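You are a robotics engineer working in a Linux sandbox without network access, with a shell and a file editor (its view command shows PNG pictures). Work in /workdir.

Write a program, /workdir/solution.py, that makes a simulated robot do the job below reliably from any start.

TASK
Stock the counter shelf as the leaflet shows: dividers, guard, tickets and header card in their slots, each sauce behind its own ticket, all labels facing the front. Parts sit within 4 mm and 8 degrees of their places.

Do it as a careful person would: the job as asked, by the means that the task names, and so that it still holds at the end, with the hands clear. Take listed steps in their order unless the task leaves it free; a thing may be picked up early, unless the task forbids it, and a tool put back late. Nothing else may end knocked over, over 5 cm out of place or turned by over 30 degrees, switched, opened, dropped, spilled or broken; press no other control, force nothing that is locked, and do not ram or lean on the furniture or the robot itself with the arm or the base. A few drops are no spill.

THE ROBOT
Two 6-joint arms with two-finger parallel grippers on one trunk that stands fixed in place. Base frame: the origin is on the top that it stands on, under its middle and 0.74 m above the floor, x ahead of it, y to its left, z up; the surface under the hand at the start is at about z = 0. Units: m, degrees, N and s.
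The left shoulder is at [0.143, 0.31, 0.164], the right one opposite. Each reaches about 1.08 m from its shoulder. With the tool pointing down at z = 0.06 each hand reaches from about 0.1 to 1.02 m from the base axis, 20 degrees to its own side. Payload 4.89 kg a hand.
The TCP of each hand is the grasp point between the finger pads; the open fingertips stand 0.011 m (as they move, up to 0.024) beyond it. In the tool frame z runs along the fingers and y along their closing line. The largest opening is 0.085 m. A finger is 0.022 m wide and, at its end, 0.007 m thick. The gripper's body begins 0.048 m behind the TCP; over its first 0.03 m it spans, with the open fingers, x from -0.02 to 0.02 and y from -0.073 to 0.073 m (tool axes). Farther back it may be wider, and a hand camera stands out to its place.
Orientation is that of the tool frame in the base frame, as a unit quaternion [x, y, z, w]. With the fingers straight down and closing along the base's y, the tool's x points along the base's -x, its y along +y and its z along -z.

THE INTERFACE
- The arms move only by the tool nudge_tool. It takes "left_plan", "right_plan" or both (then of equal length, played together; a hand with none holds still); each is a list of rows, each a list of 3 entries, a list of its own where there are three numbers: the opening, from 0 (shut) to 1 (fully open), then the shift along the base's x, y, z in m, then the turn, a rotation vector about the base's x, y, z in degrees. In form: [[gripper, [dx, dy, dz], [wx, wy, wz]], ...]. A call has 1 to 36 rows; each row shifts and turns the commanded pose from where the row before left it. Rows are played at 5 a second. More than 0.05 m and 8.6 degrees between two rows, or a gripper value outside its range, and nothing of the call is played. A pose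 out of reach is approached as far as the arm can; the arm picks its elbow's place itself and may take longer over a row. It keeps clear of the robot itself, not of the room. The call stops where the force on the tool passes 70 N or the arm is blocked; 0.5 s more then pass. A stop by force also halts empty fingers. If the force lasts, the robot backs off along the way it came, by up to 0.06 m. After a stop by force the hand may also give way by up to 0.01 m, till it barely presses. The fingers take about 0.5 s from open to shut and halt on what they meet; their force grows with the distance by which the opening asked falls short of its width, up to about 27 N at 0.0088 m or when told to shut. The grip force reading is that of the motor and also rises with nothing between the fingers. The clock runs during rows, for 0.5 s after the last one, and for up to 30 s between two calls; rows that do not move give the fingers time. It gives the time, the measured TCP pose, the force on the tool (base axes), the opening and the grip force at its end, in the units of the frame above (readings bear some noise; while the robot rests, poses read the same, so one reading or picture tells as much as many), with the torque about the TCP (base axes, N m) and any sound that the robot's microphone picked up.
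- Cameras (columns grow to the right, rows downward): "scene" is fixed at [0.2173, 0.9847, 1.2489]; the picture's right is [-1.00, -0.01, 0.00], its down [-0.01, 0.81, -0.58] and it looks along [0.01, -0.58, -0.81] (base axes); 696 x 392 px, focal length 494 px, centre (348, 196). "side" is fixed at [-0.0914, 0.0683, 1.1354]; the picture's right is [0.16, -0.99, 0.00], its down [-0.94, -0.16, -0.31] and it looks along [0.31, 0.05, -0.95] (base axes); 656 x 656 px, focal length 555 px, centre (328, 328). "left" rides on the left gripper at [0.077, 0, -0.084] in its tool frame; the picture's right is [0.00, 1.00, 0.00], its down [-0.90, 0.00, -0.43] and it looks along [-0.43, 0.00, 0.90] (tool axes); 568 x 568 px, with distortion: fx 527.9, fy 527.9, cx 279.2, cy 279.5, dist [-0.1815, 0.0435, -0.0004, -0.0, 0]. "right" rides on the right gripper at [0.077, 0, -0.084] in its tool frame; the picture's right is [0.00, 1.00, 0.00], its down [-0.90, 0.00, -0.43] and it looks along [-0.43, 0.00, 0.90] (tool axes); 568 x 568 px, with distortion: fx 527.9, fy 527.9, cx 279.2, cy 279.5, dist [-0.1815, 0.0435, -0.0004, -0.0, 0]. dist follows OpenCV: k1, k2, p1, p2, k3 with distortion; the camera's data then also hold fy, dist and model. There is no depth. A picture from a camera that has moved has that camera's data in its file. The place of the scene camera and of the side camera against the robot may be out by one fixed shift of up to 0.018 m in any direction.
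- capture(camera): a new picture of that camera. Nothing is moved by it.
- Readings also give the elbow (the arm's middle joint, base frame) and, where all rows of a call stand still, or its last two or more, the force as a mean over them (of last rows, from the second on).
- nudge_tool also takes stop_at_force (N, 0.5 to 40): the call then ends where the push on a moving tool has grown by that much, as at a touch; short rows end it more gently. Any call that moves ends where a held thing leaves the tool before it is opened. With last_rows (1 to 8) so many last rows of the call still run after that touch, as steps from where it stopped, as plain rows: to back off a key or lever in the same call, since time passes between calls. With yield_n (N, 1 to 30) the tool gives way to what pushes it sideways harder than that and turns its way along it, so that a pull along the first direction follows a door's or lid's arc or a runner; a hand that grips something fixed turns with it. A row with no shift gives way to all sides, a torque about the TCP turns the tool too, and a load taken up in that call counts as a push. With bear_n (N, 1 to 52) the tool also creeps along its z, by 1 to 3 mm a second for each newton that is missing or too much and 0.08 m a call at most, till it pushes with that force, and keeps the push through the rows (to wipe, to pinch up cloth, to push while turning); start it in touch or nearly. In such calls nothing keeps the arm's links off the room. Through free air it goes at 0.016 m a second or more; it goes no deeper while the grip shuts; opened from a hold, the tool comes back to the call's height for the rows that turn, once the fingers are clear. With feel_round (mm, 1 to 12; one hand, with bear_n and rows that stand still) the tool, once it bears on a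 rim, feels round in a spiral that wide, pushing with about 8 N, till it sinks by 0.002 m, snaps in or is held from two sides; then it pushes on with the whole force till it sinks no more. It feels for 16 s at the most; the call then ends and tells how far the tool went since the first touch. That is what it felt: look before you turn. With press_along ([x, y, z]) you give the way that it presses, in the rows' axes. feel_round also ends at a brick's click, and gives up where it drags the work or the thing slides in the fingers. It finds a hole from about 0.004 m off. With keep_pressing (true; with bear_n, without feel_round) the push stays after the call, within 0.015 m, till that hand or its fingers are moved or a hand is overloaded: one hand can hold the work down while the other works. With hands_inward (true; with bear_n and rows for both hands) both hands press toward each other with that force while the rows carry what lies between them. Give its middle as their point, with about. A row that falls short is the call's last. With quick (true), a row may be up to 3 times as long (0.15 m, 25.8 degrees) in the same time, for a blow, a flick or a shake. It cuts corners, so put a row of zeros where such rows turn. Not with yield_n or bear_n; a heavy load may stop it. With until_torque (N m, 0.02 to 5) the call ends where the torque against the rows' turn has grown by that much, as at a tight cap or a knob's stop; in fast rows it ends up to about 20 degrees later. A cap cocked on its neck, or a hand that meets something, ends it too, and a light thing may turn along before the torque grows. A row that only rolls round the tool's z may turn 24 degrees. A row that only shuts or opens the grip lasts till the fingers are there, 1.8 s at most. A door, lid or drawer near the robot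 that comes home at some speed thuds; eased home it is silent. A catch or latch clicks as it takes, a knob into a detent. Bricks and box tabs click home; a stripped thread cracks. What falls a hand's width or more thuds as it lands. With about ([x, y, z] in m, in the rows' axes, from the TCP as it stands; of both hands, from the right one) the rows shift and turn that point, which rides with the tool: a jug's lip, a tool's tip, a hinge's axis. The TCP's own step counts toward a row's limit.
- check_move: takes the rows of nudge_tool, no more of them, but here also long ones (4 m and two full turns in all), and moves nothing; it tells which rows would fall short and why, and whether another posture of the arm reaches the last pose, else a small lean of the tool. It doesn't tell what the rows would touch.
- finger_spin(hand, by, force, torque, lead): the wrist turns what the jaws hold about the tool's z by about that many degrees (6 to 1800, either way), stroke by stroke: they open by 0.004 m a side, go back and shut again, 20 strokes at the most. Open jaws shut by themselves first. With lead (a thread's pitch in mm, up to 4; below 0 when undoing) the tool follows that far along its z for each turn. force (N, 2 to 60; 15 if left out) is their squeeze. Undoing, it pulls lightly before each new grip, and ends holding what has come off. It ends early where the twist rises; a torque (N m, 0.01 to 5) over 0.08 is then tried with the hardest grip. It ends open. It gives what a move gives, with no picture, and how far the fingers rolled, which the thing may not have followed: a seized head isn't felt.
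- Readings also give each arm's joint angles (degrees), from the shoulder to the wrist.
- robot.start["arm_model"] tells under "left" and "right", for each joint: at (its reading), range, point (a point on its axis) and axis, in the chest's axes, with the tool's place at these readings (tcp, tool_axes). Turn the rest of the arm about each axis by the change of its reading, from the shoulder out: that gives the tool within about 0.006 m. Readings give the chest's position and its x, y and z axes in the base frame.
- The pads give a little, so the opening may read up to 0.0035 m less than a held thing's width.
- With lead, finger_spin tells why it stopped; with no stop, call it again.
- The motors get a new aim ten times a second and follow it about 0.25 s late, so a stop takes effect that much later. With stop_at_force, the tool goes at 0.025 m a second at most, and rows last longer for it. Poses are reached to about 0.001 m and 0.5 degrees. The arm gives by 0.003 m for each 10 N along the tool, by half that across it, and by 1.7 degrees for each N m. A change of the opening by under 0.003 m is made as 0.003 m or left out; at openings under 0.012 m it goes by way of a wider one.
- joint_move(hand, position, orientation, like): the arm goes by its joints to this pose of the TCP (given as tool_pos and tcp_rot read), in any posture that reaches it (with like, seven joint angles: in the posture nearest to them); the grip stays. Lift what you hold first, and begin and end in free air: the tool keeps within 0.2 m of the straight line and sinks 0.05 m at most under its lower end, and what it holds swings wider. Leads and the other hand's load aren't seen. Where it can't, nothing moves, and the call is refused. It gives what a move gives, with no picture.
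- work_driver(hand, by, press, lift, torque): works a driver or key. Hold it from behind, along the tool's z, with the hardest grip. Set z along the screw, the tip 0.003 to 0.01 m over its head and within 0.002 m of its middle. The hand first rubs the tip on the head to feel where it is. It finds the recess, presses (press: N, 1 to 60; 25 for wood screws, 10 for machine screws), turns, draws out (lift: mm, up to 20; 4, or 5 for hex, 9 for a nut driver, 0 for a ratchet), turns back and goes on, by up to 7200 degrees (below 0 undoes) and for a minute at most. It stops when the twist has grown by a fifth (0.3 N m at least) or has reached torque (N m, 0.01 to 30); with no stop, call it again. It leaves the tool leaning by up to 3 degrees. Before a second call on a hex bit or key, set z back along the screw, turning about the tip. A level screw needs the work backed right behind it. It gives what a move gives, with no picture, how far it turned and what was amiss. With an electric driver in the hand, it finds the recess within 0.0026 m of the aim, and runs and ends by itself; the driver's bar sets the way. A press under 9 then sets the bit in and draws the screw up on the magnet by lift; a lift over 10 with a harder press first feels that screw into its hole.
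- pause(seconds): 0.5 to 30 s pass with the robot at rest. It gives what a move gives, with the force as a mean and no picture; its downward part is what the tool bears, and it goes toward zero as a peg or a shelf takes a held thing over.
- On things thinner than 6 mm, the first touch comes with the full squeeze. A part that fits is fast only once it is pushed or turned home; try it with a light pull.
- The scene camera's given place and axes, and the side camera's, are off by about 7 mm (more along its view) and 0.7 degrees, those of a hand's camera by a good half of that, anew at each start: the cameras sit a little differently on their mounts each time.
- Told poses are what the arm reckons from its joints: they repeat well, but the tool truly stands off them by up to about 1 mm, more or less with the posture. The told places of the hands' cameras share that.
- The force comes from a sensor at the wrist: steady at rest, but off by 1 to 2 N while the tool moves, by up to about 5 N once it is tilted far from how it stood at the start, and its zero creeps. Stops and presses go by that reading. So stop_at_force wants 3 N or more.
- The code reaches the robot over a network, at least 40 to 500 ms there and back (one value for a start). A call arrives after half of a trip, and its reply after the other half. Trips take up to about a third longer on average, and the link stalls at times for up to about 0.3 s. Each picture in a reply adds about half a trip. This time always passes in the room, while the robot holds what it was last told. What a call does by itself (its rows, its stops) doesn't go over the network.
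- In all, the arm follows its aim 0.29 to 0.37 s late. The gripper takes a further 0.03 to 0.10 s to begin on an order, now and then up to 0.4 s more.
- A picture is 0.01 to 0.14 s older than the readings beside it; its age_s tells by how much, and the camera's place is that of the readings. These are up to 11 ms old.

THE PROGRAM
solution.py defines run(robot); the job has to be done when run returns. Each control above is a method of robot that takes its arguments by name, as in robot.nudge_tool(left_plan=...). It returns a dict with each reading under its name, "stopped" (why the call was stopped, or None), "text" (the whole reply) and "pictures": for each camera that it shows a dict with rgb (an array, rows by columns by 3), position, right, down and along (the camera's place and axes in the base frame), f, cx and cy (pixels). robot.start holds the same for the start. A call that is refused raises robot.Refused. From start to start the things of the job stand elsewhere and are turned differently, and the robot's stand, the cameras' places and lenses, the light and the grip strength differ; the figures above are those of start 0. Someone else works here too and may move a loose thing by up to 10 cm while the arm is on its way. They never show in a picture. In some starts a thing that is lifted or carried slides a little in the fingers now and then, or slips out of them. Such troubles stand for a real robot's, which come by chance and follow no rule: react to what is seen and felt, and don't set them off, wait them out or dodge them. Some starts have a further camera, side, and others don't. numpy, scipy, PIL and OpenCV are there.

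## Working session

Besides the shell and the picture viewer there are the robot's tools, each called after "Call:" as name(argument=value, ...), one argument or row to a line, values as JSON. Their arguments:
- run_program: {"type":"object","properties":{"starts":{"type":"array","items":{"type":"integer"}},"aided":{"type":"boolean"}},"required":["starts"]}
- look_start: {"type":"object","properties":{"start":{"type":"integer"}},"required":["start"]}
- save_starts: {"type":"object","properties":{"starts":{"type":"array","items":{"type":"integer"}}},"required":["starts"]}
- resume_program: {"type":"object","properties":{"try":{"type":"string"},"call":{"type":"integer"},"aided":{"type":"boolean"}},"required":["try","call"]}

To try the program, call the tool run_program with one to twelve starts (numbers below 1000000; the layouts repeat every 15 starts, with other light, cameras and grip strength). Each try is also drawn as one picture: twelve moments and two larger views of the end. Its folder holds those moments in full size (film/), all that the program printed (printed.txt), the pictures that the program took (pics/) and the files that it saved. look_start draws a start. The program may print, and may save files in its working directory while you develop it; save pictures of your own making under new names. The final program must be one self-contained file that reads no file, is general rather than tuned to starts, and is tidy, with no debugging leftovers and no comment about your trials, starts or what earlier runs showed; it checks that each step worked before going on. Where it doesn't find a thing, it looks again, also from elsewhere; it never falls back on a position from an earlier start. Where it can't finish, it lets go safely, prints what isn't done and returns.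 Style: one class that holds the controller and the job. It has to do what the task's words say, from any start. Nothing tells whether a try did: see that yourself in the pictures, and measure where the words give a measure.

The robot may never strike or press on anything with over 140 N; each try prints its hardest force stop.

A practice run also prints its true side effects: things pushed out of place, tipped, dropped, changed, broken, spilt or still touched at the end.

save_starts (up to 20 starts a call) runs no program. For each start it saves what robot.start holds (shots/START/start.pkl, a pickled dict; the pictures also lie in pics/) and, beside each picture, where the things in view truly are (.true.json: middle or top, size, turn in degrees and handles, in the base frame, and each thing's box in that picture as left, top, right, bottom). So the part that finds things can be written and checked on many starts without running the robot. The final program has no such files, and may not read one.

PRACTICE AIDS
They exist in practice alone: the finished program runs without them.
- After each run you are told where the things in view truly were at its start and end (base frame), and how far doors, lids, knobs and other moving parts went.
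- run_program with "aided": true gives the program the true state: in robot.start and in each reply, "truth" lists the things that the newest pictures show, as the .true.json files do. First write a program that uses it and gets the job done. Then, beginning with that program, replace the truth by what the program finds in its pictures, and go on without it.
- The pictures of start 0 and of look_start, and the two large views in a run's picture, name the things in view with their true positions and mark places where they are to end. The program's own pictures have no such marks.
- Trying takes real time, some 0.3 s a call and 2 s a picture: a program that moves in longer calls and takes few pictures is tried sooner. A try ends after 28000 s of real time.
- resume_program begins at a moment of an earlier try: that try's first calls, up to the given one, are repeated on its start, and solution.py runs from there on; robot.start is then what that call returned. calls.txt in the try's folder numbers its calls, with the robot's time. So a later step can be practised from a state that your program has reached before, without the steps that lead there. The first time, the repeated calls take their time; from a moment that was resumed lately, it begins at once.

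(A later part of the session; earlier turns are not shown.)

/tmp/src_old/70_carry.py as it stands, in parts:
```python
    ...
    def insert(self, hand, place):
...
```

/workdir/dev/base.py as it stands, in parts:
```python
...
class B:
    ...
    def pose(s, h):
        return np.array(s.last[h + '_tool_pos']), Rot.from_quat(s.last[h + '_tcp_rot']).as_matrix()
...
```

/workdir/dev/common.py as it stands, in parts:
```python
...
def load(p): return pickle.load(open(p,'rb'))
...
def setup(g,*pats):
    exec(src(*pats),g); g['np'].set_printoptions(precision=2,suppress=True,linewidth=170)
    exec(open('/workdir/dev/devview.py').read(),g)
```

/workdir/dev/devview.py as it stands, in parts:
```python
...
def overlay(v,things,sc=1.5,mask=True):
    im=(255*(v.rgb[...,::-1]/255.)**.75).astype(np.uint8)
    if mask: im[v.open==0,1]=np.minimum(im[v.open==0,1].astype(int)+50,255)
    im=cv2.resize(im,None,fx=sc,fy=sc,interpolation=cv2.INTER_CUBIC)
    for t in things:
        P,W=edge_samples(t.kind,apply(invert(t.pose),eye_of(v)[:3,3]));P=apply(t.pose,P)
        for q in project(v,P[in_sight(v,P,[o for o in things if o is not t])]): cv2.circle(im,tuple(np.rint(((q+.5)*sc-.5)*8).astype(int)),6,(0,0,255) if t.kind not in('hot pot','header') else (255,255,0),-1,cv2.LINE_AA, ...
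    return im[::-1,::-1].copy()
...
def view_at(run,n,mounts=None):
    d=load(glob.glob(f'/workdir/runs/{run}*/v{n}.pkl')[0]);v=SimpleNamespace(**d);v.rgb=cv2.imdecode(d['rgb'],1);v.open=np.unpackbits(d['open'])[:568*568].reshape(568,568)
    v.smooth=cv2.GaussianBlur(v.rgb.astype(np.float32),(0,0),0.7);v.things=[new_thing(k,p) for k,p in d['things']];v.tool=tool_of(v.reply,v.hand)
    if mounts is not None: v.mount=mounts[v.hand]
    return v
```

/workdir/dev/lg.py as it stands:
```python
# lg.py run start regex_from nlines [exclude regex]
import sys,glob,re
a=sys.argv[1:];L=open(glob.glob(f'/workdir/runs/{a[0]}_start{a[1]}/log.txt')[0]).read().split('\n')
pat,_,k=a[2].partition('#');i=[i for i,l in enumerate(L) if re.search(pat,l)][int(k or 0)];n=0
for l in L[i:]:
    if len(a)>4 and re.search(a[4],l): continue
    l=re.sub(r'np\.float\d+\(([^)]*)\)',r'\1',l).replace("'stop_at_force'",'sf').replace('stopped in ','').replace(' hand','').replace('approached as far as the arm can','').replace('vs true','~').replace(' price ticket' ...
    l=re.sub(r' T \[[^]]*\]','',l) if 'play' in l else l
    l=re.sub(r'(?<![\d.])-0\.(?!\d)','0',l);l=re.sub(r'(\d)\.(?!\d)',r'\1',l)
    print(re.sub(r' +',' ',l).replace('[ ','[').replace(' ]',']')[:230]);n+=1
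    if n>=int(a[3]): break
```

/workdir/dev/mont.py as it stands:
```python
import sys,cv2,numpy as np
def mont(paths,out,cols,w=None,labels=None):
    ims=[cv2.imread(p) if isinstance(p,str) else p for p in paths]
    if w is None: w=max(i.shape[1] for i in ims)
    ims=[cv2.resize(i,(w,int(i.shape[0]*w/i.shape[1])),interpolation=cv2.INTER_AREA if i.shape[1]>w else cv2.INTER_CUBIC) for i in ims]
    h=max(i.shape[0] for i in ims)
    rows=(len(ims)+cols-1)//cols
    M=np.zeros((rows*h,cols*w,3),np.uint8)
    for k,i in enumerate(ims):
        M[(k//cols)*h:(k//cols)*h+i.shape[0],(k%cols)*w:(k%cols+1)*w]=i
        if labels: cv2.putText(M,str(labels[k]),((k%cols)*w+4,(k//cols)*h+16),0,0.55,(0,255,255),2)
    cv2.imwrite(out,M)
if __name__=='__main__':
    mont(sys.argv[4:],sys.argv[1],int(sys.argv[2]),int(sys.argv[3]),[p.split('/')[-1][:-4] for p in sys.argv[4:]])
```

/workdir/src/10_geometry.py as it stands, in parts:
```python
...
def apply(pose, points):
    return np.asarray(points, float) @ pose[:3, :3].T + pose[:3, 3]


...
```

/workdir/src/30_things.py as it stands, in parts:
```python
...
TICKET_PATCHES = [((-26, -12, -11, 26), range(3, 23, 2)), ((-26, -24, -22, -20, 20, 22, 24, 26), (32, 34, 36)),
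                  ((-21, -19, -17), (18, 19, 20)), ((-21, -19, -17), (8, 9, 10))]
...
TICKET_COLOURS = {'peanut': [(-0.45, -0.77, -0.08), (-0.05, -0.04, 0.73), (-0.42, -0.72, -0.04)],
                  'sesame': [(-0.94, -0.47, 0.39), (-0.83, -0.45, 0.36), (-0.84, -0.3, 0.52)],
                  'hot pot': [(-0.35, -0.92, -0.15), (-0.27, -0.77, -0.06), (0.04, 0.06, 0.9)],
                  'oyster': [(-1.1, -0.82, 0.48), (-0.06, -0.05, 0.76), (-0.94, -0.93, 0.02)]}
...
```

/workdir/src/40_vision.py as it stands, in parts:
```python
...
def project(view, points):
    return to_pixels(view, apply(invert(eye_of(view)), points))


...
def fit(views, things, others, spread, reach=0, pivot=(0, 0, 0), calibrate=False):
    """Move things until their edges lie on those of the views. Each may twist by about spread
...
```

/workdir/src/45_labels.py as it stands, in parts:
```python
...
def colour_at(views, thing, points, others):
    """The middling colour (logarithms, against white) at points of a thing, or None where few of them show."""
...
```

```bash
cd /workdir; ls runs | tail -16; cat dev/common.py dev/devview.py dev/show.py dev/tk.py; for s in 0 2 4; do echo == $s; grep -n -B8 'reads None' runs/020_start$s/log.txt | grep -E 'pic|reads|refit|face' | cut -c1-200; done
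```

```text
019_start3
019_start5
020_start0
020_start1
020_start10
020_start12
020_start13
020_start14
020_start2
020_start4
020_start5
020_start6
020_start7
020_start8
021_start3
021_start4
import sys,glob,pickle,time;sys.path.insert(0,'/workdir/dev')
from mont import mont
def src(*pats): return '\n\n'.join(open(f).read() for f in sorted(sum((glob.glob('/workdir/src/'+p) for p in pats),[])))
def load(p): return pickle.load(open(p,'rb'))
def survey_dir(s): return [d for r in('009','010','011') for d in glob.glob(f'/workdir/runs/{r}_start{s}')][0]
def setup(g,*pats):
    exec(src(*pats),g); g['np'].set_printoptions(precision=2,suppress=True,linewidth=170)
    exec(open('/workdir/dev/devview.py').read(),g)
def tool_of(L,h):
    T=np.eye(4);T[:3,:3]=Rotation.from_quat(L[h+'_tcp_rot']).as_matrix();T[:3,3]=1000*np.array(L[h+'_tool_pos']);return T
def old_view(f,hand,mounts):
    d=load(f);p=d['pic'];L=d['last'];cam=np.eye(4);cam[:3]=np.c_[p['right'],p['down'],p['along'],1000*np.array(p['position'])]
    v=SimpleNamespace(rgb=p['rgb'],camera=cam,mount=mounts[hand],lens=p['dist'],focal=p['f'],centre=np.array([p['cx'],p['cy']]),hand=hand,truth=d['truth'],last=L)
    v.smooth=cv2.GaussianBlur(v.rgb.astype(np.float32),(0,0),0.7);S=[]
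    for h in HANDS:
        for a,b,r in arm_capsules(h,np.delete(L[h+'_joint angles'],2))[:(5 if h==hand else 8)]: S+=[np.r_[c,.85*r] for c in np.linspace(a,b,int(np.linalg.norm(b-a)/25)+1)]
        H=hand_spheres(round(1000*L[h+'_opening']));H=H[H[:,0]<40] if h==hand else H
        S+=list(np.c_[apply(tool_of(L,h),H[:,:3]),H[:,3]+2.5])
    v.open=open_pixels(v,np.array(S));v.white=np.percentile(v.smooth[v.open>0].mean(1),85)
    return v
def overlay(v,things,sc=1.5,mask=True):
    im=(255*(v.rgb[...,::-1]/255.)**.75).astype(np.uint8)
    if mask: im[v.open==0,1]=np.minimum(im[v.open==0,1].astype(int)+50,255)
    im=cv2.resize(im,None,fx=sc,fy=sc,interpolation=cv2.INTER_CUBIC)
    for t in things:
        P,W=edge_samples(t.kind,apply(invert(t.pose),eye_of(v)[:3,3]));P=apply(t.pose,P)
        for q in project(v,P[in_sight(v,P,[o for o in things if o is not t])]): cv2.circle(im,tuple(np.rint(((q+.5)*sc-.5)*8).astype(int)),6,(0,0,255) if t.kind not in('hot pot','header') else (255,255,0),-1,cv2.LINE_AA,3)
    return im[::-1,::-1].copy()
def xyw(T): return np.r_[T[:3,3],yaw_of(T)].round(1)
def view_at(run,n,mounts=None):
    d=load(glob.glob(f'/workdir/runs/{run}*/v{n}.pkl')[0]);v=SimpleNamespace(**d);v.rgb=cv2.imdecode(d['rgb'],1);v.open=np.unpackbits(d['open'])[:568*568].reshape(568,568)
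    v.smooth=cv2.GaussianBlur(v.rgb.astype(np.float32),(0,0),0.7);v.things=[new_thing(k,p) for k,p in d['things']];v.tool=tool_of(v.reply,v.hand)
    if mounts is not None: v.mount=mounts[v.hand]
    return v
# show.py run cols width [-r] n n n   (-r: raw)
import sys;sys.path.insert(0,'/workdir/dev')
from common import *
setup(globals(),'[0-4]*.py')
a=sys.argv[1:];raw='-r' in a;a=[x for x in a if x!='-r'];V=[view_at(a[0],n) for n in a[3:]]
mont([overlay(v,[] if raw else v.things,max(1,int(a[2])/568),not raw) for v in V],'/tmp/m.png',int(a[1]),int(a[2]),a[3:])
import sys,re;sys.path.insert(0,'/workdir/dev')
from common import *
setup(globals(),'[0-4]*.py')
D=[]
for d in sorted(glob.glob('/workdir/runs/01[89]_*')+glob.glob('/workdir/runs/0[2-9]*_*')):
    run=d.split('/')[-1];seen=set()
    for n in range(25,130):
        if not glob.glob(f'{d}/v{n}.pkl'): break
        p=load(f'{d}/v{n}.pkl');H=dict(p['things'])['shelf'] if p['things'] else None
        if H is None or p['load']: continue
        T=[i for i,(k,P) in enumerate(p['things']) if k=='ticket' and P[2,3]>25 and abs(apply(invert(H),P[:3,3])[0]+102)<12]
        if not T or T[0] in seen: continue
        v=view_at(run+'/../'+run,n);t=v.things[T[0]]
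        if unit(apply(invert(t.pose),eye_of(v)[:3,3]))[1]>-.3: continue
        (c,m),=fit([v],[t],v.things,[4,1,4,0,4,0],40,(0,0,40))
        if m<.7: continue
        seen.add(T[0]);lane=int(np.argmin(np.abs(np.array(LANES)-apply(invert(H),t.pose[:3,3])[1])))
        z,x=np.mgrid[42:-2:-.5,-30:30:.5];P=apply(t.pose,np.stack([x,-.8+0*x,z],-1))
        D.append(dict(run=run,n=n,lane=lane,im=pick(v.smooth,project(v,P)),white=v.white))
pickle.dump(D,open('/workdir/dev/tk.pkl','wb'));print(len(D),[sum(d['lane']==k for d in D) for k in range(4)])
N=10;rows=[np.hstack(([d['im'] for d in D if d['lane']==k]+[0*D[0]['im']]*N)[:N]) for k in range(4)]
cv2.imwrite('/tmp/m.png',np.vstack(rows)[...,::-1])
== 0
385-< face right [184.1  159.48  57.  ] 263.60 [-0.27] = True 
386-pic 53 left t 617.6 call 290
387-< refit [v53] shelf = 0.79 [288.4 119.    0.8  -0. ] 
388-pic 54 right t 617.6 call 291
389-< refit [v54] shelf = 0.79 [288.5 119.9  -0.5  -0.3] 
391-< refit [v54] sesame ticket = 0.84 [184.  161.1  42.1 -90.4] vs true [0.1 1.4 0.1] yaw -0.4 tilt 0/0.7 sesame paste price ticket
392:  reads None
== 2
400-< face right [187.55 158.4   57.47] 263.60 [-0.18] = True 
401-pic 53 left t 690.9 call 302
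402-< refit [v53] shelf = 0.61 [287.5 120.    0.6   0. ] 
403-pic 54 right t 690.9 call 303
404-< refit [v54] shelf = 0.86 [289.9 120.6   0.2  -0.3] 
406-< refit [v54] sesame ticket = 0.97 [189.2 158.4  42.1 -90.6] vs true [1.2 1.3 0.1] yaw -0.6 tilt 0/0.3 sesame paste price ticket
407:  reads None
== 4
341-< face right [184.48 184.02  56.64] 263.60 [-0.04] = True 
342-pic 49 left t 549.8 call 255
343-< refit [v49] shelf = 0.72 [288.   70.2   1.4  -0. ] 
344-pic 50 right t 549.8 call 256
345-< refit [v50] shelf = 0.85 [287.9  69.4   0.7  -0.1] 
347-< refit [v50] peanut ticket = 0.84 [184.4 185.1  41.6 -90.2] vs true [0.5 1.  0.6] yaw -0.2 tilt 0/0.3 peanut butter price ticket
348:  reads None
```

```bash
cd /workdir; cat dev/mont.py; cat > /tmp/a.py <<'E'
import sys;sys.path.insert(0,'/workdir/dev')
from common import *
setup(globals(),'[0-4]*.py')
ims=[]
for r,n in(('020_start0',54),('020_start2',54),('020_start4',50)):
    v=view_at(r+'/../'+r,n);t=[t for t in v.things if t.kind=='ticket' and t.pose[2,3]>25][0]
    print(fit([v],[t],v.things,[4,1,4,0,4,0],40,(0,0,40)))
    cs=[colour_at([v], t, [(x, -0.8, z) for x, z in product(*patch)], v.things) for patch in TICKET_PATCHES]
    print(cs)
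    if all(c is not None for c in cs):
        print(cs[1:]-cs[0],sorted((round(np.sum((cs[1:] - cs[0] - known) ** 2),2), sauce) for sauce, known in TICKET_COLOURS.items()))
    q=project(v,apply(t.pose,[0,0,20])).astype(int);im=overlay(v,[t],3)[::-1,::-1];ims.append(im[max(q[1]*3-300,0):q[1]*3+300,max(q[0]*3-300,0):q[0]*3+300][::-1,::-1])
mont(ims,'/tmp/m.png',3,500,['0','2','4'])
E
python3 /tmp/a.py
```

```text
import sys,cv2,numpy as np
def mont(paths,out,cols,w=None,labels=None):
    ims=[cv2.imread(p) if isinstance(p,str) else p for p in paths]
    if w is None: w=max(i.shape[1] for i in ims)
    ims=[cv2.resize(i,(w,int(i.shape[0]*w/i.shape[1])),interpolation=cv2.INTER_AREA if i.shape[1]>w else cv2.INTER_CUBIC) for i in ims]
    h=max(i.shape[0] for i in ims)
    rows=(len(ims)+cols-1)//cols
    M=np.zeros((rows*h,cols*w,3),np.uint8)
    for k,i in enumerate(ims):
        M[(k//cols)*h:(k//cols)*h+i.shape[0],(k%cols)*w:(k%cols+1)*w]=i
        if labels: cv2.putText(M,str(labels[k]),((k%cols)*w+4,(k//cols)*h+16),0,0.55,(0,255,255),2)
    cv2.imwrite(out,M)
if __name__=='__main__':
    mont(sys.argv[4:],sys.argv[1],int(sys.argv[2]),int(sys.argv[3]),[p.split('/')[-1][:-4] for p in sys.argv[4:]])
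[(63, np.float32(0.8730159))]
[array([-0.44, -0.54, -1.3 ]), None, None, array([-1.14, -0.9 , -1.17])]
[(71, np.float32(0.9859155))]
[array([-0.2 , -0.29, -1.42]), array([-1.25, -0.78, -0.95]), None, array([-1.16, -0.63, -0.8 ])]
[(62, np.float32(0.83870965))]
[array([-0.39, -0.48, -1.31]), None, None, array([-0.79, -1.13, -1.53])]
```

View /tmp/m.png

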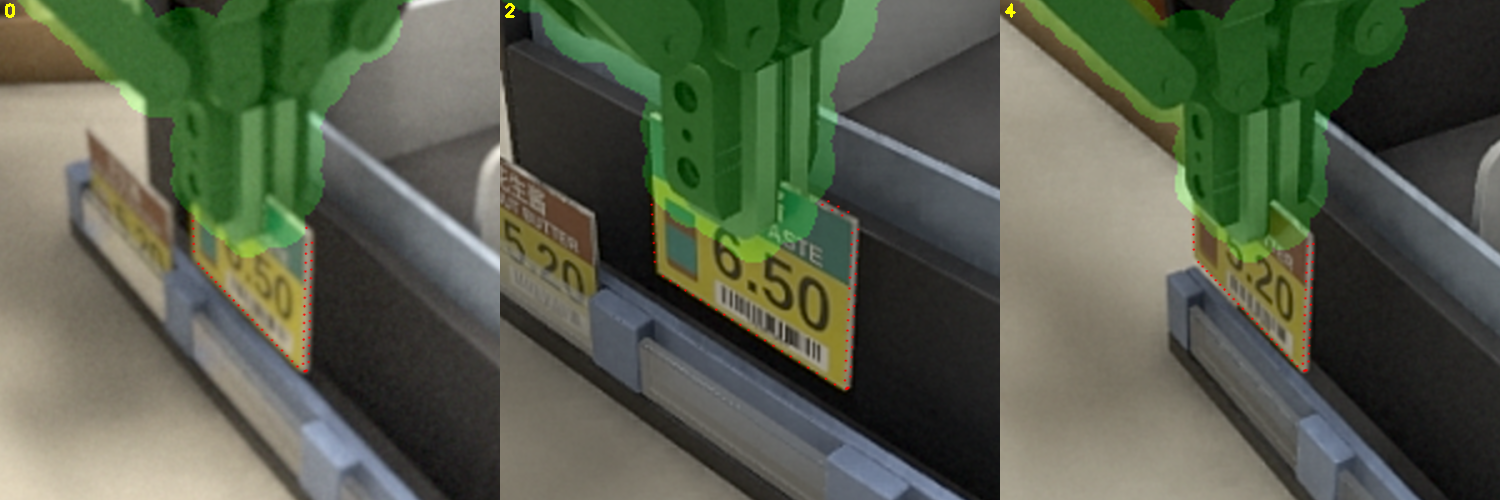

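```bash
cd /workdir; for s in 0 2 4; do echo == $s; n=$(grep -n '> put_back' runs/020_start$s/log.txt | head -1 | cut -d: -f1); d=$(head -$n runs/020_start$s/log.txt | grep -c '> deliver'); python3 dev/lg.py 020 $s "> deliver#$((d-1))" 42 'pic|shelf =' ; done
```

```text
== 0
> deliver sesame ticket left tilt 0 at [0 0 52] t 569.3 call 273
 play r n31 t577 [-99 -290 687.8] err [0.2 -0.6 0.1] [0.4 0.12 -0.02] F [0 0 0.6] op 14.0 
 play l n1 t579 [-99 290 687.8] err [-1 0.6 -0.5] [-0.12 -0.4 -0.14] F [0.2 0.1 0] op 14.4 
 play l n60 t593 [148.5 -206.8 120.4] err [-0.4 0.8 -1.1] [0.08 0.14 0] F [0.3 -0.3 0.8] op 14.4 
< refit [v52] rack = 0.51 [233.7 -301.2 0 7.2] 
< refit [v52] sesame ticket = 0.90 [148.7 -207.2 8.1 -82.2] ~ [-0.2 -0.2 0.1] yaw -0.2 tilt 0/0.0 sesame paste
 play l n4 t595 [148.8 -207.2 100.4] err [-0.7 1 -0.7] [0.07 0.21 -0.28] F [0.3 0.5 0.9] op 14.4 {sf: 8} 
 play l n9 t598 [148.8 -207.2 60.4] err [-0.8 1.1 -0.9] [0.07 0.21 -0.28] F [0.5 0.8 0.8] op 14.4 {sf: 6} 
 play l n1 t600 [148.8 -207.2 60.4] err [-0.6 1 -0.6] [0.07 0.21 0.21] F [0.8 0.1 0.7] op 1.6 
 play l n5 t602 [148.8 -207.2 80.4] err [-0.4 1.1 -0.7] [0.07 0.21 0.21] F [0.9 0.2 -0.2] op 1.6 {sf: 15} 
 play l n27 t608 [185.4 160 93.8] err [-1 0.6 -0.1] [-0.09 0.29 0.11] F [0.3 0.1 1.3] op 1.6 
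 play r n1 t611 [-99 -290 687.8] err [0.2 -0.5 0] [0.4 0.12 -0.02] F [-0.1 0.1 0.5] op 85.2 
 play r n28 t618 [102.7 20 211] err [0.4 -0.7 0.2] [0.11 0.02 -0.06] F [0.5 0.3 1] op 85.2 
< face right [184.1 159.48 57] 263.60 [-0.27] = True 
 finger -0.25
< refit [v54] sesame ticket = 0.84 [184 161.1 42.1 -90.4] ~ [0.1 1.4 0.1] yaw -0.4 tilt 0/0.7 sesame paste
 reads None
!! sight cannot read the ticket
!! deliver cannot read the ticket
> recover sesame ticket t 617.6 call 291
> withdraw t 617.6 call 291
 play r n30 t625 [-99 -290 687.8] err [0.5 -0.4 0] [0.15 0.18 0.14] F [-0.1 0.9 0.3] op 85.2 
> put_back left t 625.3 call 293
 play l n27 t632 [148.8 -207.2 85.4] err [-0.2 0.7 -0.5] [-0.16 -0.05 0.05] F [0.8 0.5 1.1] op 1.6 
 play l n1 t633 [148.8 -207.2 83.4] err [-0.2 0.8 -0.6] [-0.16 -0.05 0.05] F [0.8 0.1 0.8] op 1.6 {sf: 4} 
 play l n1 t634 [149 -207.9 80.4] err [-0.2 1.4 -0.7] [-0.31 -0.1 0.1] F [0.7 -0.3 1.1] op 1.6 {sf: 4} 
 play l n1 t636 [149 -208.6 78.4] err [-0.3 0.6 -0.8] [0.02 -0.12 0.14] F [-0.1 0.7 0.7] op 1.6 {sf: 4} 
 play l n1 t637 [149 -207.7 76.4] err [-0.2 0.6 -0.8] [-0.17 0.31 0.19] F [0.1 -0.1 0.7] op 1.6 {sf: 4} 
 play l n1 t638 [149 -207.8 74.4] err [0.1 0.7 -0.9] [0.16 0.13 0.24] F [0.6 0.7 1.4] op 1.6 {sf: 4} 
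 play l n10 t641 [148.8 -207.2 56.4] err [0.1 0.6 3.4] [-0.07 -0.13 0.05] F [0.7 0.2 1.7] op 1.6 {sf: 4} row 11 (left): touch 
 play l n1 t643 [148.9 -206.6 59.8] err [0 -0.1 -0.1] [0 0 0] F [0.5 0.2 0.8] op 14.0 
 play l n20 t648 [148.9 -206.6 155.8] err [0.1 0 0] [0 0 0] F [1.1 0.1 -0.1] op 14.0 {sf: 12} 
 play l n38 t658 [-99 290 687.8] err [0.5 -0.5 -0.6] [-0.25 -0.06 -0.23] F [0.3 -0.8 0.5] op 14.0 
> review_rack t 657.5 call 306
 play r n30 t665 [212.3 -130.9 245] err [0.3 -0.7 -0.4] [-0.16 0 0.38] F [-0.2 0.5 1] op 85.2 
< face right [221.52 -204.49 34] 330 [-82.84] = True 
 play r n20 t670 [147.9 -213.7 245] err [0.3 -0.8 0.2] [0.42 -0.13 -0.16] F [0.2 1.1 0.9] op 85.2 
< face right [221.52 -204.49 34] 330 [7.16] = True 
 play r n24 t676 [230.8 -278.1 245] err [0.6 -1.3 -0.4] [0.14 0.33 0.15] F [-0.1 0.7 0.8] op 85.2 
< face right [221.52 -204.49 34] 330 [97.16] = True 
 play r n16 t681 [295.1 -195.2 245] err [1.1 -0.8 -0.5] [-0.42 0.13 -0.04] F [-0.3 0.2 1] op 85.2 
< face right [221.52 -204.49 34] 330 [187.16] = True 
== 2
> deliver sesame ticket left tilt 0 at [0 0 52] t 641.0 call 284
 play r n38 t651 [-99 -290 687.8] err [0.1 -0.1 0] [0.18 -0.15 -0.02] F [0.4 0.6 0.4] op 13.9 
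 play l n1 t654 [-99 290 687.8] err [0.8 -0.8 -0.3] [0.53 -0.45 0.02] F [-0.3 0.2 0.6] op 14.5 
 play l n40 t664 [133.6 -213.3 120.7] err [0.6 -0.7 -0.4] [0.24 -0.43 0.12] F [-0.1 0.7 1.4] op 14.5 
< refit [v52] rack = 0.51 [202.2 -318.5 0 -1.6] 
< refit [v52] sesame ticket = 0.77 [132.5 -212.8 8.4 -91] ~ [-0.6 1.2 0.4] yaw -0.0 tilt 0/0.1 sesame paste
 play l n5 t666 [132.4 -212.8 100.7] err [0.9 -0.9 -0.2] [0.24 -0.63 0.22] F [-0.2 0.4 1.2] op 14.5 {sf: 8} 
 play l n9 t670 [132.4 -212.8 60.7] err [0.1 -0.1 -0.1] [0.24 -0.63 0.22] F [0.2 0.1 1.1] op 14.5 {sf: 6} 
 play l n1 t672 [132.4 -212.8 60.7] err [0.2 0 0] [0.16 -0.22 0.22] F [0.2 0.3 1.5] op 1.5 
 play l n5 t674 [132.4 -212.8 80.7] err [0.1 0 -0.2] [0.16 -0.22 0.22] F [-0.3 0.5 0.9] op 1.5 {sf: 15} 
 play l n28 t681 [187.2 159.2 94.4] err [0.2 -1.1 0.4] [0.32 -0.19 -0.23] F [0 0.4 1.1] op 1.5 
 play r n1 t683 [-99 -290 687.8] err [0.1 0 0] [0.18 -0.15 -0.02] F [0.6 0.7 0.3] op 85.2 
 play r n31 t691 [111.3 82.6 173.7] err [-0.2 -0.6 -0.4] [-0.22 -0.03 -0.28] F [0.6 -1.1 2.2] op 85.2 
< face right [187.55 158.4 57.47] 263.60 [-0.18] = True 
 finger -0.65
< refit [v54] sesame ticket = 0.97 [189.2 158.4 42.1 -90.6] ~ [1.2 1.3 0.1] yaw -0.6 tilt 0/0.3 sesame paste
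 reads None
!! sight cannot read the ticket
!! deliver cannot read the ticket
> recover sesame ticket t 690.9 call 303
> withdraw t 690.9 call 303
 check right would fall short: row 16, 17, 18, 19 (row 16: the arm would meet the robot's body; short by 0.007 m and 0.0 degrees; another posture of the arm reaches the last pose)
 play r n33 t700 [-99 -290 687.8] err [0.3 -0.6 0] [0 0 -0.02] F [0.6 -0.2 0] op 85.2 
> put_back left t 700.1 call 306
 play l n27 t707 [132.4 -212.8 85.7] err [0.9 -1 0.5] [0.41 -0.14 0.06] F [0.2 0.5 1] op 1.5 
 play l n1 t708 [132.4 -212.8 83.7] err [0.9 -0.9 0.3] [0.41 -0.14 0.06] F [-0.2 0.2 1.2] op 1.5 {sf: 4} 
 play l n1 t710 [131.5 -211.9 80.7] err [0.5 -1 -0.1] [0.32 -0.44 0.19] F [0 0.7 0.8] op 1.5 {sf: 4} 
 play l n1 t711 [131.9 -211.8 78.7] err [0.2 -1 0.2] [0.08 -0.25 0.25] F [-0.9 0.4 0.4] op 1.5 {sf: 4} 
 play l n1 t713 [132.1 -211.8 76.7] err [1.1 -1.2 0.4] [0.49 -0.39 -0.18] F [0.1 0.4 0.9] op 1.5 {sf: 4} 
 play l n1 t714 [131.3 -211.6 74.7] err [0.8 -1.1 0] [0.17 -0.12 -0.04] F [-0.1 0.4 1.5] op 1.5 {sf: 4} 
 play l n10 t716 [132.4 -212.8 56.7] err [-0.5 0 15.2] [-0.24 0.19 0.14] F [0.5 -0.1 1.6] op 1.5 {sf: 4} row 4 (left): touch 
 play l n1 t718 [131.9 -212.8 71.9] err [-0.1 0 0] [0.16 -0.49 0] F [0.7 0.7 0.6] op 13.9 
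 play l n20 t723 [131.9 -212.8 167.9] err [0.2 0.1 -0.1] [0.16 -0.49 0] F [-0.3 0.8 0.6] op 13.9 {sf: 12} 
 play l n28 t730 [-99 290 687.8] err [0.5 0.2 -0.4] [0.21 -0.42 0.02] F [-0.3 0.6 0.2] op 13.9 
> review_rack t 730.2 call 318
 play r n31 t738 [206.9 -146.8 245] err [-0.1 -0.6 -0.5] [0.09 0.21 0.18] F [0.4 0.2 0.3] op 85.2 
< face right [204.84 -221 34] 330 [-91.56] = True 
 play r n19 t743 [130.7 -219 245] err [0.9 -0.2 -0.4] [-0.07 0.19 -0.27] F [0.7 -0.2 0] op 85.2 
< face right [204.84 -221 34] 330 [-1.56] = True 
 play r n26 t750 [202.8 -295.2 245] err [0.4 0.2 -0.7] [-0.09 -0.04 -0.14] F [0 0.1 0.3] op 85.2 
< face right [204.84 -221 34] 330 [88.44] = True 
 play r n16 t755 [279 -223 245] err [0.6 0.2 -0.3] [-0.16 0.04 -0.5] F [0.1 -0.3 0.2] op 85.2 
== 4
> deliver peanut ticket left tilt 0 at [0 0 52] t 511.6 call 240
 play l n1 t515 [189.3 164.4 256.8] err [-1.1 0.1 -1] [0.2 0.14 -0.04] F [-0.3 -0.6 0.2] op 14.3 
 play l n37 t524 [152.1 -216 120.6] err [-1.2 0.5 -1.1] [-0.05 0.14 -0.28] F [0 -0.2 0.6] op 14.3 
< refit [v48] rack = 0.50 [266.1 -340 0 -10.3] 
< refit [v48] peanut ticket = 0.82 [151.1 -214.3 8.3 -100.2] ~ [-0.8 -0.3 0.3] yaw -0.2 tilt 0/0.1 peanut butter
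 play l n5 t526 [151.2 -214.3 100.6] err [-0.9 0.4 -1] [-0.22 0.33 0.27] F [0 -0.3 0.6] op 14.3 {sf: 8} 
 play l n9 t529 [151.2 -214.3 60.6] err [-0.7 0.1 -0.8] [-0.22 0.33 0.27] F [-0.2 -0.4 0.7] op 14.3 {sf: 6} 
 play l n1 t531 [151.2 -214.3 60.6] err [-0.5 0 -0.7] [-0.15 0.25 -0.31] F [1.3 -0.5 0.7] op 1.8 
 play l n5 t533 [151.2 -214.3 80.6] err [-1.1 0.1 -1.4] [-0.13 0.41 -0.31] F [0 -0.3 -0.4] op 1.8 {sf: 15} 
 play l n29 t540 [185.7 184.1 93.8] err [-1 -0.1 -0.6] [-0.13 0.21 -0.13] F [0 -0.1 0.5] op 1.8 
 play r n1 t542 [-99 -290 687.8] err [0.4 0.3 -1.1] [0.07 0.09 -0.18] F [-0.1 1 0.8] op 85.1 
 play r n29 t550 [103.7 44.2 210.6] err [0 0.3 -1] [0.2 -0.25 -0.02] F [-0.9 3.7 1.3] op 85.1 
< face right [184.48 184.02 56.64] 263.60 [-0.04] = True 
 finger 0.25
< refit [v50] peanut ticket = 0.84 [184.4 185.1 41.6 -90.2] ~ [0.5 1 0.6] yaw -0.2 tilt 0/0.3 peanut butter
 reads None
!! sight cannot read the ticket
!! deliver cannot read the ticket
> recover peanut ticket t 549.8 call 256
> withdraw t 549.8 call 256
 play r n30 t558 [-99 -290 687.8] err [0.2 -0.2 -0.9] [0.32 0.03 0.3] F [-0.4 1.1 0.9] op 85.1 
> put_back left t 557.9 call 258
 play l n28 t565 [151.2 -214.3 85.6] err [-0.8 -0.7 -0.9] [-0.34 -0.06 -0.31] F [0.2 -0.1 0.6] op 1.8 
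 play l n1 t566 [151.2 -214.3 83.6] err [-1 -0.5 -1.2] [-0.34 -0.06 -0.31] F [-0.2 0.1 0.6] op 1.8 {sf: 4} 
 play l n1 t567 [152.2 -213.8 80.6] err [-0.5 -0.2 -0.7] [0 0.14 -0.04] F [-0.5 -0.2 0.2] op 1.8 {sf: 4} 
 play l n1 t569 [151.7 -214.2 78.6] err [-1.5 -0.2 -0.6] [-0.34 0.08 -0.26] F [0.5 -0.2 0.4] op 1.8 {sf: 4} 
 play l n1 t570 [152.7 -214.1 76.6] err [-1.2 0 -0.7] [0.07 0.2 0.01] F [0.1 -0.2 0.4] op 1.8 {sf: 4} 
 play l n1 t571 [152.4 -214.3 74.6] err [-0.8 0.4 -0.8] [-0.27 0.13 -0.29] F [0.2 -0.4 0.3] op 1.8 {sf: 4} 
 play l n10 t572 [151.2 -214.3 56.6] err [0.3 0.5 14.2] [-0.34 -0.06 -0.31] F [-0.1 -0.4 0.5] op 1.8 {sf: 4} row 3 (left): touch 
 play l n1 t574 [151.5 -213.8 70.8] err [0 -0.4 -0.1] [0 0 0] F [0 -0.2 0.2] op 14.0 
 play l n20 t579 [151.5 -213.8 166.8] err [-0.2 -0.3 -0.1] [0 0 0] F [0.1 -0.2 -0.3] op 14.0 {sf: 12} 
 play l n36 t589 [-99 290 687.8] err [-0.8 -0.5 0.2] [-0.25 -0.06 0.34] F [-0.2 -0.1 0.3] op 14.0 
> review_rack t 589.0 call 271
 play r n32 t597 [296.8 -171.1 245] err [0.7 -0.6 -1.2] [-0.49 -0.02 0.24] F [0.3 0.6 1.4] op 85.1 
< face right [283.54 -244.09 34] 330 [-100.31] = True 
 play r n19 t602 [210.5 -230.8 245] err [0.9 -0.3 -1.3] [-0.01 -0.05 0.32] F [0.3 1.8 0.6] op 85.1 
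< face right [283.54 -244.09 34] 330 [-10.31] = True 
 play r n24 t608 [270.3 -317.1 245] err [0.5 -0.2 -1.3] [0.34 0.2 0.34] F [-0.4 1.6 0.8] op 85.1 
< face right [283.54 -244.09 34] 330 [79.69] = True 
 play r n16 t613 [356.5 -257.4 245] err [0.4 0.1 -0.9] [-0.1 0.17 0.21] F [-0.5 0.9 1] op 85.1 
< face right [283.54 -244.09 34] 330 [169.69] = True 
< refit [v51,v52,v53,v54] peanut ticket = 0.24 [149.6 -211.3 8.3 -100.1] ~ [28.7 -5.4 22.3] yaw 3.9 tilt 104/0.3 peanut butter
```

```bash
cd /workdir; for d in runs/01[6-9]_* runs/020_*; do [ -f $d/log.txt ] && grep -H -B3 -E '^!! (deliver|recover|withdraw|slide)' $d/log.txt | grep -vE '^--|!! sight' | sed -E 's/ T \[[^]]*\]//; s/runs\///; s/\/log.txt//' | cut -c1-250; done | grep -B3 -E 'slipped|not where|meet some|miss the|come free'
```

```text
020_start12- play r n1 t423 [ 330.1 -458.4   75.6] err [ 0.3 -0.3  0.6] [ 0.06  0.05 -0.01] F [ 0.  -0.2 -0.2] op 2.8   
020_start12- play r n5 t426 [ 330.1 -458.4   95.6] err [0.2 0.2 0.1] [ 0.17  0.03 -0.12] F [ 0.4  0.3 -0.8] op 2.8 {'stop_at_force': 15}  
020_start12- play r n55 t428 [410.  -32.1 248.3] err [ -79.6 -426.2  -59.1] [ 0.73 -1.14 74.56] F [ 0.1  0.2 -0.5] op 0.0  stopped in row 6 (right hand): the held thing left the tool 
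020_start12:!! deliver the header has slipped out of the fingers
020_start12- play r n1 t564 [ 338.2 -507.3   46.3] err [0.4 0.4 1.2] [-0.13  0.04 -0.03] F [ 0.4  0.8 -0.3] op 2.8   
020_start12- play r n5 t566 [ 338.2 -507.3   66.3] err [0.1 0.6 0.8] [-0.13  0.04 -0.03] F [ 0.   0.2 -0.7] op 2.8 {'stop_at_force': 15}  
020_start12- play r n70 t569 [269.  -51.6 153. ] err [  69.1 -455.5   29.8] [-0.18  0.03 74.67] F [-0.1  0.4 -0.3] op 0.0  stopped in row 8 (right hand): the held thing left the tool 
020_start12:!! deliver the guard has slipped out of the fingers
020_start12-< refit [v112] peanut = 0.67 [ 251.8  355.6    4.  -145.3] vs true [1.8 0.6 0. ] yaw 0.7 tilt 0/0.0
020_start12- play l n4 t1565 [251.8 355.6 125.9] err [-0.4 -0.2  1. ] [-0.29 -0.15 -0.32] F [ 0.5  0.6 -0.7] op 63.9 {'stop_at_force': 8}  
020_start12- play l n9 t1567 [251.8 355.6  85.9] err [0.  0.3 5.1] [-0.29 -0.15 -0.32] F [ 0.2  0.  -0.2] op 63.9 {'stop_at_force': 6}  ["left hand out of reach, approached as far as the arm can: row 9 (row 9: the arm would meet the robot's body; sho
020_start12:!! deliver the fingers meet something at the peanut
--
020_start8-pic 37 right t 396.6 call 172
020_start8-< refit [v37] rack = 0.53 [ 319.6 -481.1    0.    -3.9] 
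020_start8-< refit [v37] header = 0.30 [ 322.6 -437.2    8.2   -2.5] vs true [-1.4  2.2 -0.3] yaw 1.5 tilt 5/1.0
020_start8:!! deliver the header is not where it was
```

```bash
cd /workdir; cat > dev/moved.py <<'E'
# moved.py RUN… : true moves of things that were neither held nor placed
import sys;sys.path.insert(0,'/workdir/dev')
from common import *
import numpy as np
np.set_printoptions(precision=1,suppress=True,linewidth=170)
for d in sorted(sum((glob.glob(f'/workdir/runs/{r}*') for r in sys.argv[1:]),[])):
    last={};n=0;out=[]
    while glob.glob(f'{d}/v{n}.pkl'):
        p=load(f'{d}/v{n}.pkl');tools=[1000*np.array(p['reply'][h+'_tool_pos']) for h in('left','right')]
        sh=[P for k,P in p['things'] if k=='shelf']
        for t in p['truth']:
            if 'centre' not in t: continue
            c=1000*np.array(t['centre']);k=t['name']
            if k in last:
                a=last[k];on=sh and abs(c[0]-sh[0][0,3]+15)<110 and abs(c[1]-sh[0][1,3])<160
                if (np.linalg.norm(c-a[0])>4 or abs(t.get('tilt',0)-a[1])>3) and not on: out.append(f"   v{a[2]}-{n} t{p['reply']['t']:.0f} {k[:24]} {c-a[0]} tilt {a[1]}>{t.get('tilt')}")
            last[k]=(c,t.get('tilt',0),n)
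        n+=1
    print(d.split('/')[-1],n);print('\n'.join(out[:8]))
E
python3 dev/moved.py 019 020
```

```text
019_start0 158
   v0-0 t12 shelf divider [  7. -48.   0.] tilt 0>0
   v0-0 t12 shelf divider [  6. -48.   0.] tilt 0>0
   v0-0 t12 small peanut butter jar [106.  33.   0.] tilt 0>0
   v0-0 t12 small sesame paste jar [  32. -105.    0.] tilt 0>0
   v0-0 t12 small hot pot dip jar [ 69. -36.   0.] tilt 0>0
   v0-1 t14 shelf divider [-13.  96.   0.] tilt 0>0
   v1-1 t14 shelf divider [  7. -48.   0.] tilt 0>0
   v1-1 t14 shelf divider [  6. -48.   0.] tilt 0>0
019_start13 30
   v0-0 t13 shelf divider [  3. -48.   0.] tilt 0>0
   v0-0 t13 shelf divider [  3. -48.   0.] tilt 0>0
   v0-0 t13 small peanut butter jar [59. 94.  0.] tilt 0>0
   v0-0 t13 small sesame paste jar [ 93. -58.   0.] tilt 0>0
   v0-0 t13 small hot pot dip jar [76. 18.  0.] tilt 0>0
   v0-1 t16 shelf divider [-6. 96.  0.] tilt 0>0
   v1-1 t16 shelf divider [  3. -48.   0.] tilt 0>0
   v1-1 t16 shelf divider [  3. -48.   0.] tilt 0>0
019_start3 105
   v0-0 t12 shelf divider [-13. -46.   0.] tilt 0>0
   v0-0 t12 shelf divider [-14. -46.   0.] tilt 0>0
   v0-0 t12 small peanut butter jar [62. 92.  0.] tilt 0>0
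   v0-0 t12 small sesame paste jar [ 92. -61.   0.] tilt 0>0
   v0-0 t12 small hot pot dip jar [76. 15.  0.] tilt 0>0
   v0-1 t14 shelf divider [27. 92.  0.] tilt 0>0
   v1-1 t14 shelf divider [-13. -46.   0.] tilt 0>0
   v1-1 t14 shelf divider [-14. -46.   0.] tilt 0>0
019_start5 30
   v0-0 t13 shelf divider [ 17. -45.   0.] tilt 0>0
   v0-0 t13 shelf divider [ 16. -45.   0.] tilt 0>0
   v0-0 t13 small peanut butter jar [87. 68.  0.] tilt 0>0
   v0-0 t13 small sesame paste jar [ 68. -87.   0.] tilt 0>0
   v0-0 t13 small hot pot dip jar [78. -9.  0.] tilt 0>0
   v0-1 t16 shelf divider [-33.  90.   0.] tilt 0>0
   v1-1 t16 shelf divider [ 17. -45.   0.] tilt 0>0
   v1-1 t16 shelf divider [ 16. -45.   0.] tilt 0>0
020_start0 148
   v0-0 t12 shelf divider [  7. -48.   0.] tilt 0>0
   v0-0 t12 shelf divider [  6. -48.   0.] tilt 0>0
   v0-0 t12 small peanut butter jar [106.  33.   0.] tilt 0>0
   v0-0 t12 small sesame paste jar [  32. -105.    0.] tilt 0>0
   v0-0 t12 small hot pot dip jar [ 69. -36.   0.] tilt 0>0
   v0-1 t14 shelf divider [-13.  96.   0.] tilt 0>0
   v1-1 t14 shelf divider [  7. -48.   0.] tilt 0>0
   v1-1 t14 shelf divider [  6. -48.   0.] tilt 0>0
020_start1 125
   v0-0 t12 shelf divider [ 14. -46.   0.] tilt 0>0
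   v0-0 t12 shelf divider [ 15. -46.   0.] tilt 0>0
   v0-0 t12 small peanut butter jar [ 47. 100.   0.] tilt 0>0
   v0-0 t12 small sesame paste jar [100. -47.   0.] tilt 0>0
   v0-0 t12 small hot pot dip jar [73. 27.  0.] tilt 0>0
   v0-1 t15 shelf divider [-29.  92.   0.] tilt 0>0
   v1-1 t15 shelf divider [ 14. -46.   0.] tilt 0>0
   v1-1 t15 shelf divider [ 15. -46.   0.] tilt 0>0
020_start10 111
   v0-0 t14 shelf divider [-11. -46.   0.] tilt 0>0
   v0-0 t14 shelf divider [-10. -47.   0.] tilt 0>0
   v0-0 t14 small peanut butter jar [74. 82.  0.] tilt 0>0
   v0-0 t14 small sesame paste jar [ 81. -74.   0.] tilt 0>0
   v0-0 t14 small hot pot dip jar [78.  4.  0.] tilt 0>0
   v0-1 t18 shelf divider [21. 93.  0.] tilt 0>0
   v1-1 t18 shelf divider [-11. -46.   0.] tilt 0>0
   v1-1 t18 shelf divider [-10. -47.   0.] tilt 0>0
020_start12 140
   v0-0 t13 shelf divider [-12. -47.   0.] tilt 0>0
   v0-0 t13 shelf divider [-12. -46.   0.] tilt 0>0
   v0-0 t13 small peanut butter jar [100.  45.   0.] tilt 0>0
   v0-0 t13 small sesame paste jar [  45. -101.    0.] tilt 0>0
   v0-0 t13 small hot pot dip jar [ 73. -28.   0.] tilt 0>0
   v0-1 t17 shelf divider [24. 93.  0.] tilt 0>0
   v1-1 t17 shelf divider [-12. -47.   0.] tilt 0>0
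   v1-1 t17 shelf divider [-12. -46.   0.] tilt 0>0
020_start13 89
   v0-0 t13 shelf divider [  3. -48.   0.] tilt 0>0
   v0-0 t13 shelf divider [  3. -48.   0.] tilt 0>0
   v0-0 t13 small peanut butter jar [59. 94.  0.] tilt 0>0
   v0-0 t13 small sesame paste jar [ 93. -58.   0.] tilt 0>0
   v0-0 t13 small hot pot dip jar [76. 18.  0.] tilt 0>0
   v0-1 t16 shelf divider [-6. 96.  0.] tilt 0>0
   v1-1 t16 shelf divider [  3. -48.   0.] tilt 0>0
   v1-1 t16 shelf divider [  3. -48.   0.] tilt 0>0
020_start14 96
   v0-0 t11 shelf divider [ 20. -43.   0.] tilt 0>0
   v0-0 t11 shelf divider [ 21. -44.   0.] tilt 0>0
   v0-0 t11 small peanut butter jar [104.  38.   0.] tilt 0>0
   v0-0 t11 small sesame paste jar [  38. -104.    0.] tilt 0>0
   v0-0 t11 small hot pot dip jar [ 71. -33.   0.] tilt 0>0
   v0-1 t14 shelf divider [-41.  87.   0.] tilt 0>0
   v1-1 t14 shelf divider [ 20. -43.   0.] tilt 0>0
   v1-1 t14 shelf divider [ 21. -44.   0.] tilt 0>0
020_start2 59
   v0-0 t13 shelf divider [ -1. -48.   0.] tilt 0>0
   v0-0 t13 shelf divider [ -1. -48.   0.] tilt 0>0
   v0-0 t13 small peanut butter jar [104.  36.   0.] tilt 0>0
   v0-0 t13 small sesame paste jar [  36. -104.    0.] tilt 0>0
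   v0-0 t13 small hot pot dip jar [ 70. -34.   0.] tilt 0>0
   v0-1 t16 shelf divider [ 2. 96.  0.] tilt 0>0
   v1-1 t16 shelf divider [ -1. -48.   0.] tilt 0>0
   v1-1 t16 shelf divider [ -1. -48.   0.] tilt 0>0
020_start4 55
   v0-0 t11 shelf divider [ -8. -47.   0.] tilt 0>0
   v0-0 t11 shelf divider [ -9. -48.   0.] tilt 0>0
   v0-0 t11 small peanut butter jar [73. 83.  0.] tilt 0>0
   v0-0 t11 small sesame paste jar [ 82. -73.   0.] tilt 0>0
   v0-0 t11 small hot pot dip jar [78.  4.  0.] tilt 0>0
   v0-1 t14 shelf divider [17. 95.  0.] tilt 0>0
   v1-1 t14 shelf divider [ -8. -47.   0.] tilt 0>0
   v1-1 t14 shelf divider [ -9. -48.   0.] tilt 0>0
020_start5 89
   v0-0 t13 shelf divider [ 17. -45.   0.] tilt 0>0
   v0-0 t13 shelf divider [ 16. -45.   0.] tilt 0>0
   v0-0 t13 small peanut butter jar [87. 68.  0.] tilt 0>0
   v0-0 t13 small sesame paste jar [ 68. -87.   0.] tilt 0>0
   v0-0 t13 small hot pot dip jar [78. -9.  0.] tilt 0>0
   v0-1 t16 shelf divider [-33.  90.   0.] tilt 0>0
   v1-1 t16 shelf divider [ 17. -45.   0.] tilt 0>0
   v1-1 t16 shelf divider [ 16. -45.   0.] tilt 0>0
020_start6 150
   v0-0 t12 shelf divider [  4. -48.   0.] tilt 0>0
   v0-0 t12 shelf divider [  4. -48.   0.] tilt 0>0
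   v0-0 t12 small peanut butter jar [56. 95.  0.] tilt 0>0
   v0-0 t12 small sesame paste jar [ 95. -56.   0.] tilt 0>0
   v0-0 t12 small hot pot dip jar [75. 20.  0.] tilt 0>0
   v0-1 t17 shelf divider [-8. 96.  0.] tilt 0>0
   v1-1 t17 shelf divider [  4. -48.   0.] tilt 0>0
   v1-1 t17 shelf divider [  4. -48.   0.] tilt 0>0
020_start7 139
   v0-0 t12 shelf divider [-12. -47.   0.] tilt 0>0
   v0-0 t12 shelf divider [-12. -46.   0.] tilt 0>0
   v0-0 t12 small peanut butter jar [72. 84.  0.] tilt 0>0
   v0-0 t12 small sesame paste jar [ 84. -72.   0.] tilt 0>0
   v0-0 t12 small hot pot dip jar [78.  6.  0.] tilt 0>0
   v0-1 t15 shelf divider [24. 93.  0.] tilt 0>0
   v1-1 t15 shelf divider [-12. -47.   0.] tilt 0>0
   v1-1 t15 shelf divider [-12. -46.   0.] tilt 0>0
020_start8 151
   v0-0 t12 shelf divider [ -3. -48.   0.] tilt 0>0
   v0-0 t12 shelf divider [ -3. -48.   0.] tilt 0>0
   v0-0 t12 small peanut butter jar [74. 82.  0.] tilt 0>0
   v0-0 t12 small sesame paste jar [ 82. -74.   0.] tilt 0>0
   v0-0 t12 small hot pot dip jar [78.  3.  0.] tilt 0>0
   v0-1 t15 shelf divider [ 6. 96.  0.] tilt 0>0
   v1-1 t15 shelf divider [ -3. -48.   0.] tilt 0>0
   v1-1 t15 shelf divider [ -3. -48.   0.] tilt 0>0
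```

```bash
cd /workdir; cat > dev/moved.py <<'E'
# moved.py RUN… : true moves of things that were not placed on the shelf
import sys;sys.path.insert(0,'/workdir/dev')
from common import *
import numpy as np
np.set_printoptions(precision=0,suppress=True,linewidth=170)
for d in sorted(sum((glob.glob(f'/workdir/runs/{r}*') for r in sys.argv[1:]),[])):
    seen={};n=0;out=[]
    while glob.glob(f'{d}/v{n}.pkl'):
        p=load(f'{d}/v{n}.pkl');sh=[P for k,P in p['things'] if k=='shelf']
        for t in p['truth']:
            if 'centre' not in t: continue
            c=1000*np.array(t['centre']);k=t['name'];L=seen.setdefault(k,[]);tilt=t.get('tilt',0)
            if L and sh:
                a=min(L,key=lambda a:np.linalg.norm(a[0]-c)+abs(a[1]-tilt));on=abs(c[0]-sh[0][0,3]+15)<110 and abs(c[1]-sh[0][1,3])<160
                if (np.linalg.norm(c-a[0])>4 or abs(tilt-a[1])>3) and not on: out.append(f"v{n} t{p['reply']['t']:.0f} {k[:16]} {c-a[0]} tilt {tilt}")
            L.append((c,tilt))
        n+=1
    print(d.split('/')[-1],n,len(out),'; '.join(out[:3]))
E
python3 dev/moved.py 019 020
```

```text
019_start0 158 0 
019_start13 30 0 
019_start3 105 0 
019_start5 30 0 
020_start0 148 0 
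020_start1 125 0 
020_start10 111 0 
020_start12 140 2 v30 t289 shelf divider [-1. -6.  0.] tilt 5; v30 t289 header card [-2. -4.  0.] tilt 0
020_start13 89 2 v57 t809 peanut butter pr [28.  0.  0.] tilt 0; v57 t809 hot pot dip pric [29.  0.  0.] tilt 0
020_start14 96 0 
020_start2 59 1 v55 t738 sesame paste pri [ 25.  -1. -14.] tilt 106
020_start4 55 1 v51 t597 peanut butter pr [-31.   7. -22.] tilt 104
020_start5 89 2 v81 t1047 peanut butter pr [ 8. 16.  0.] tilt 0; v81 t1047 hot pot dip pric [17. 19.  0.] tilt 0
020_start6 150 1 v61 t936 peanut butter pr [13. 16.  0.] tilt 0
020_start7 139 0 
020_start8 151 2 v34 t357 front guard [1. 4. 0.] tilt 0; v34 t357 header card [1. 1. 0.] tilt 5
```

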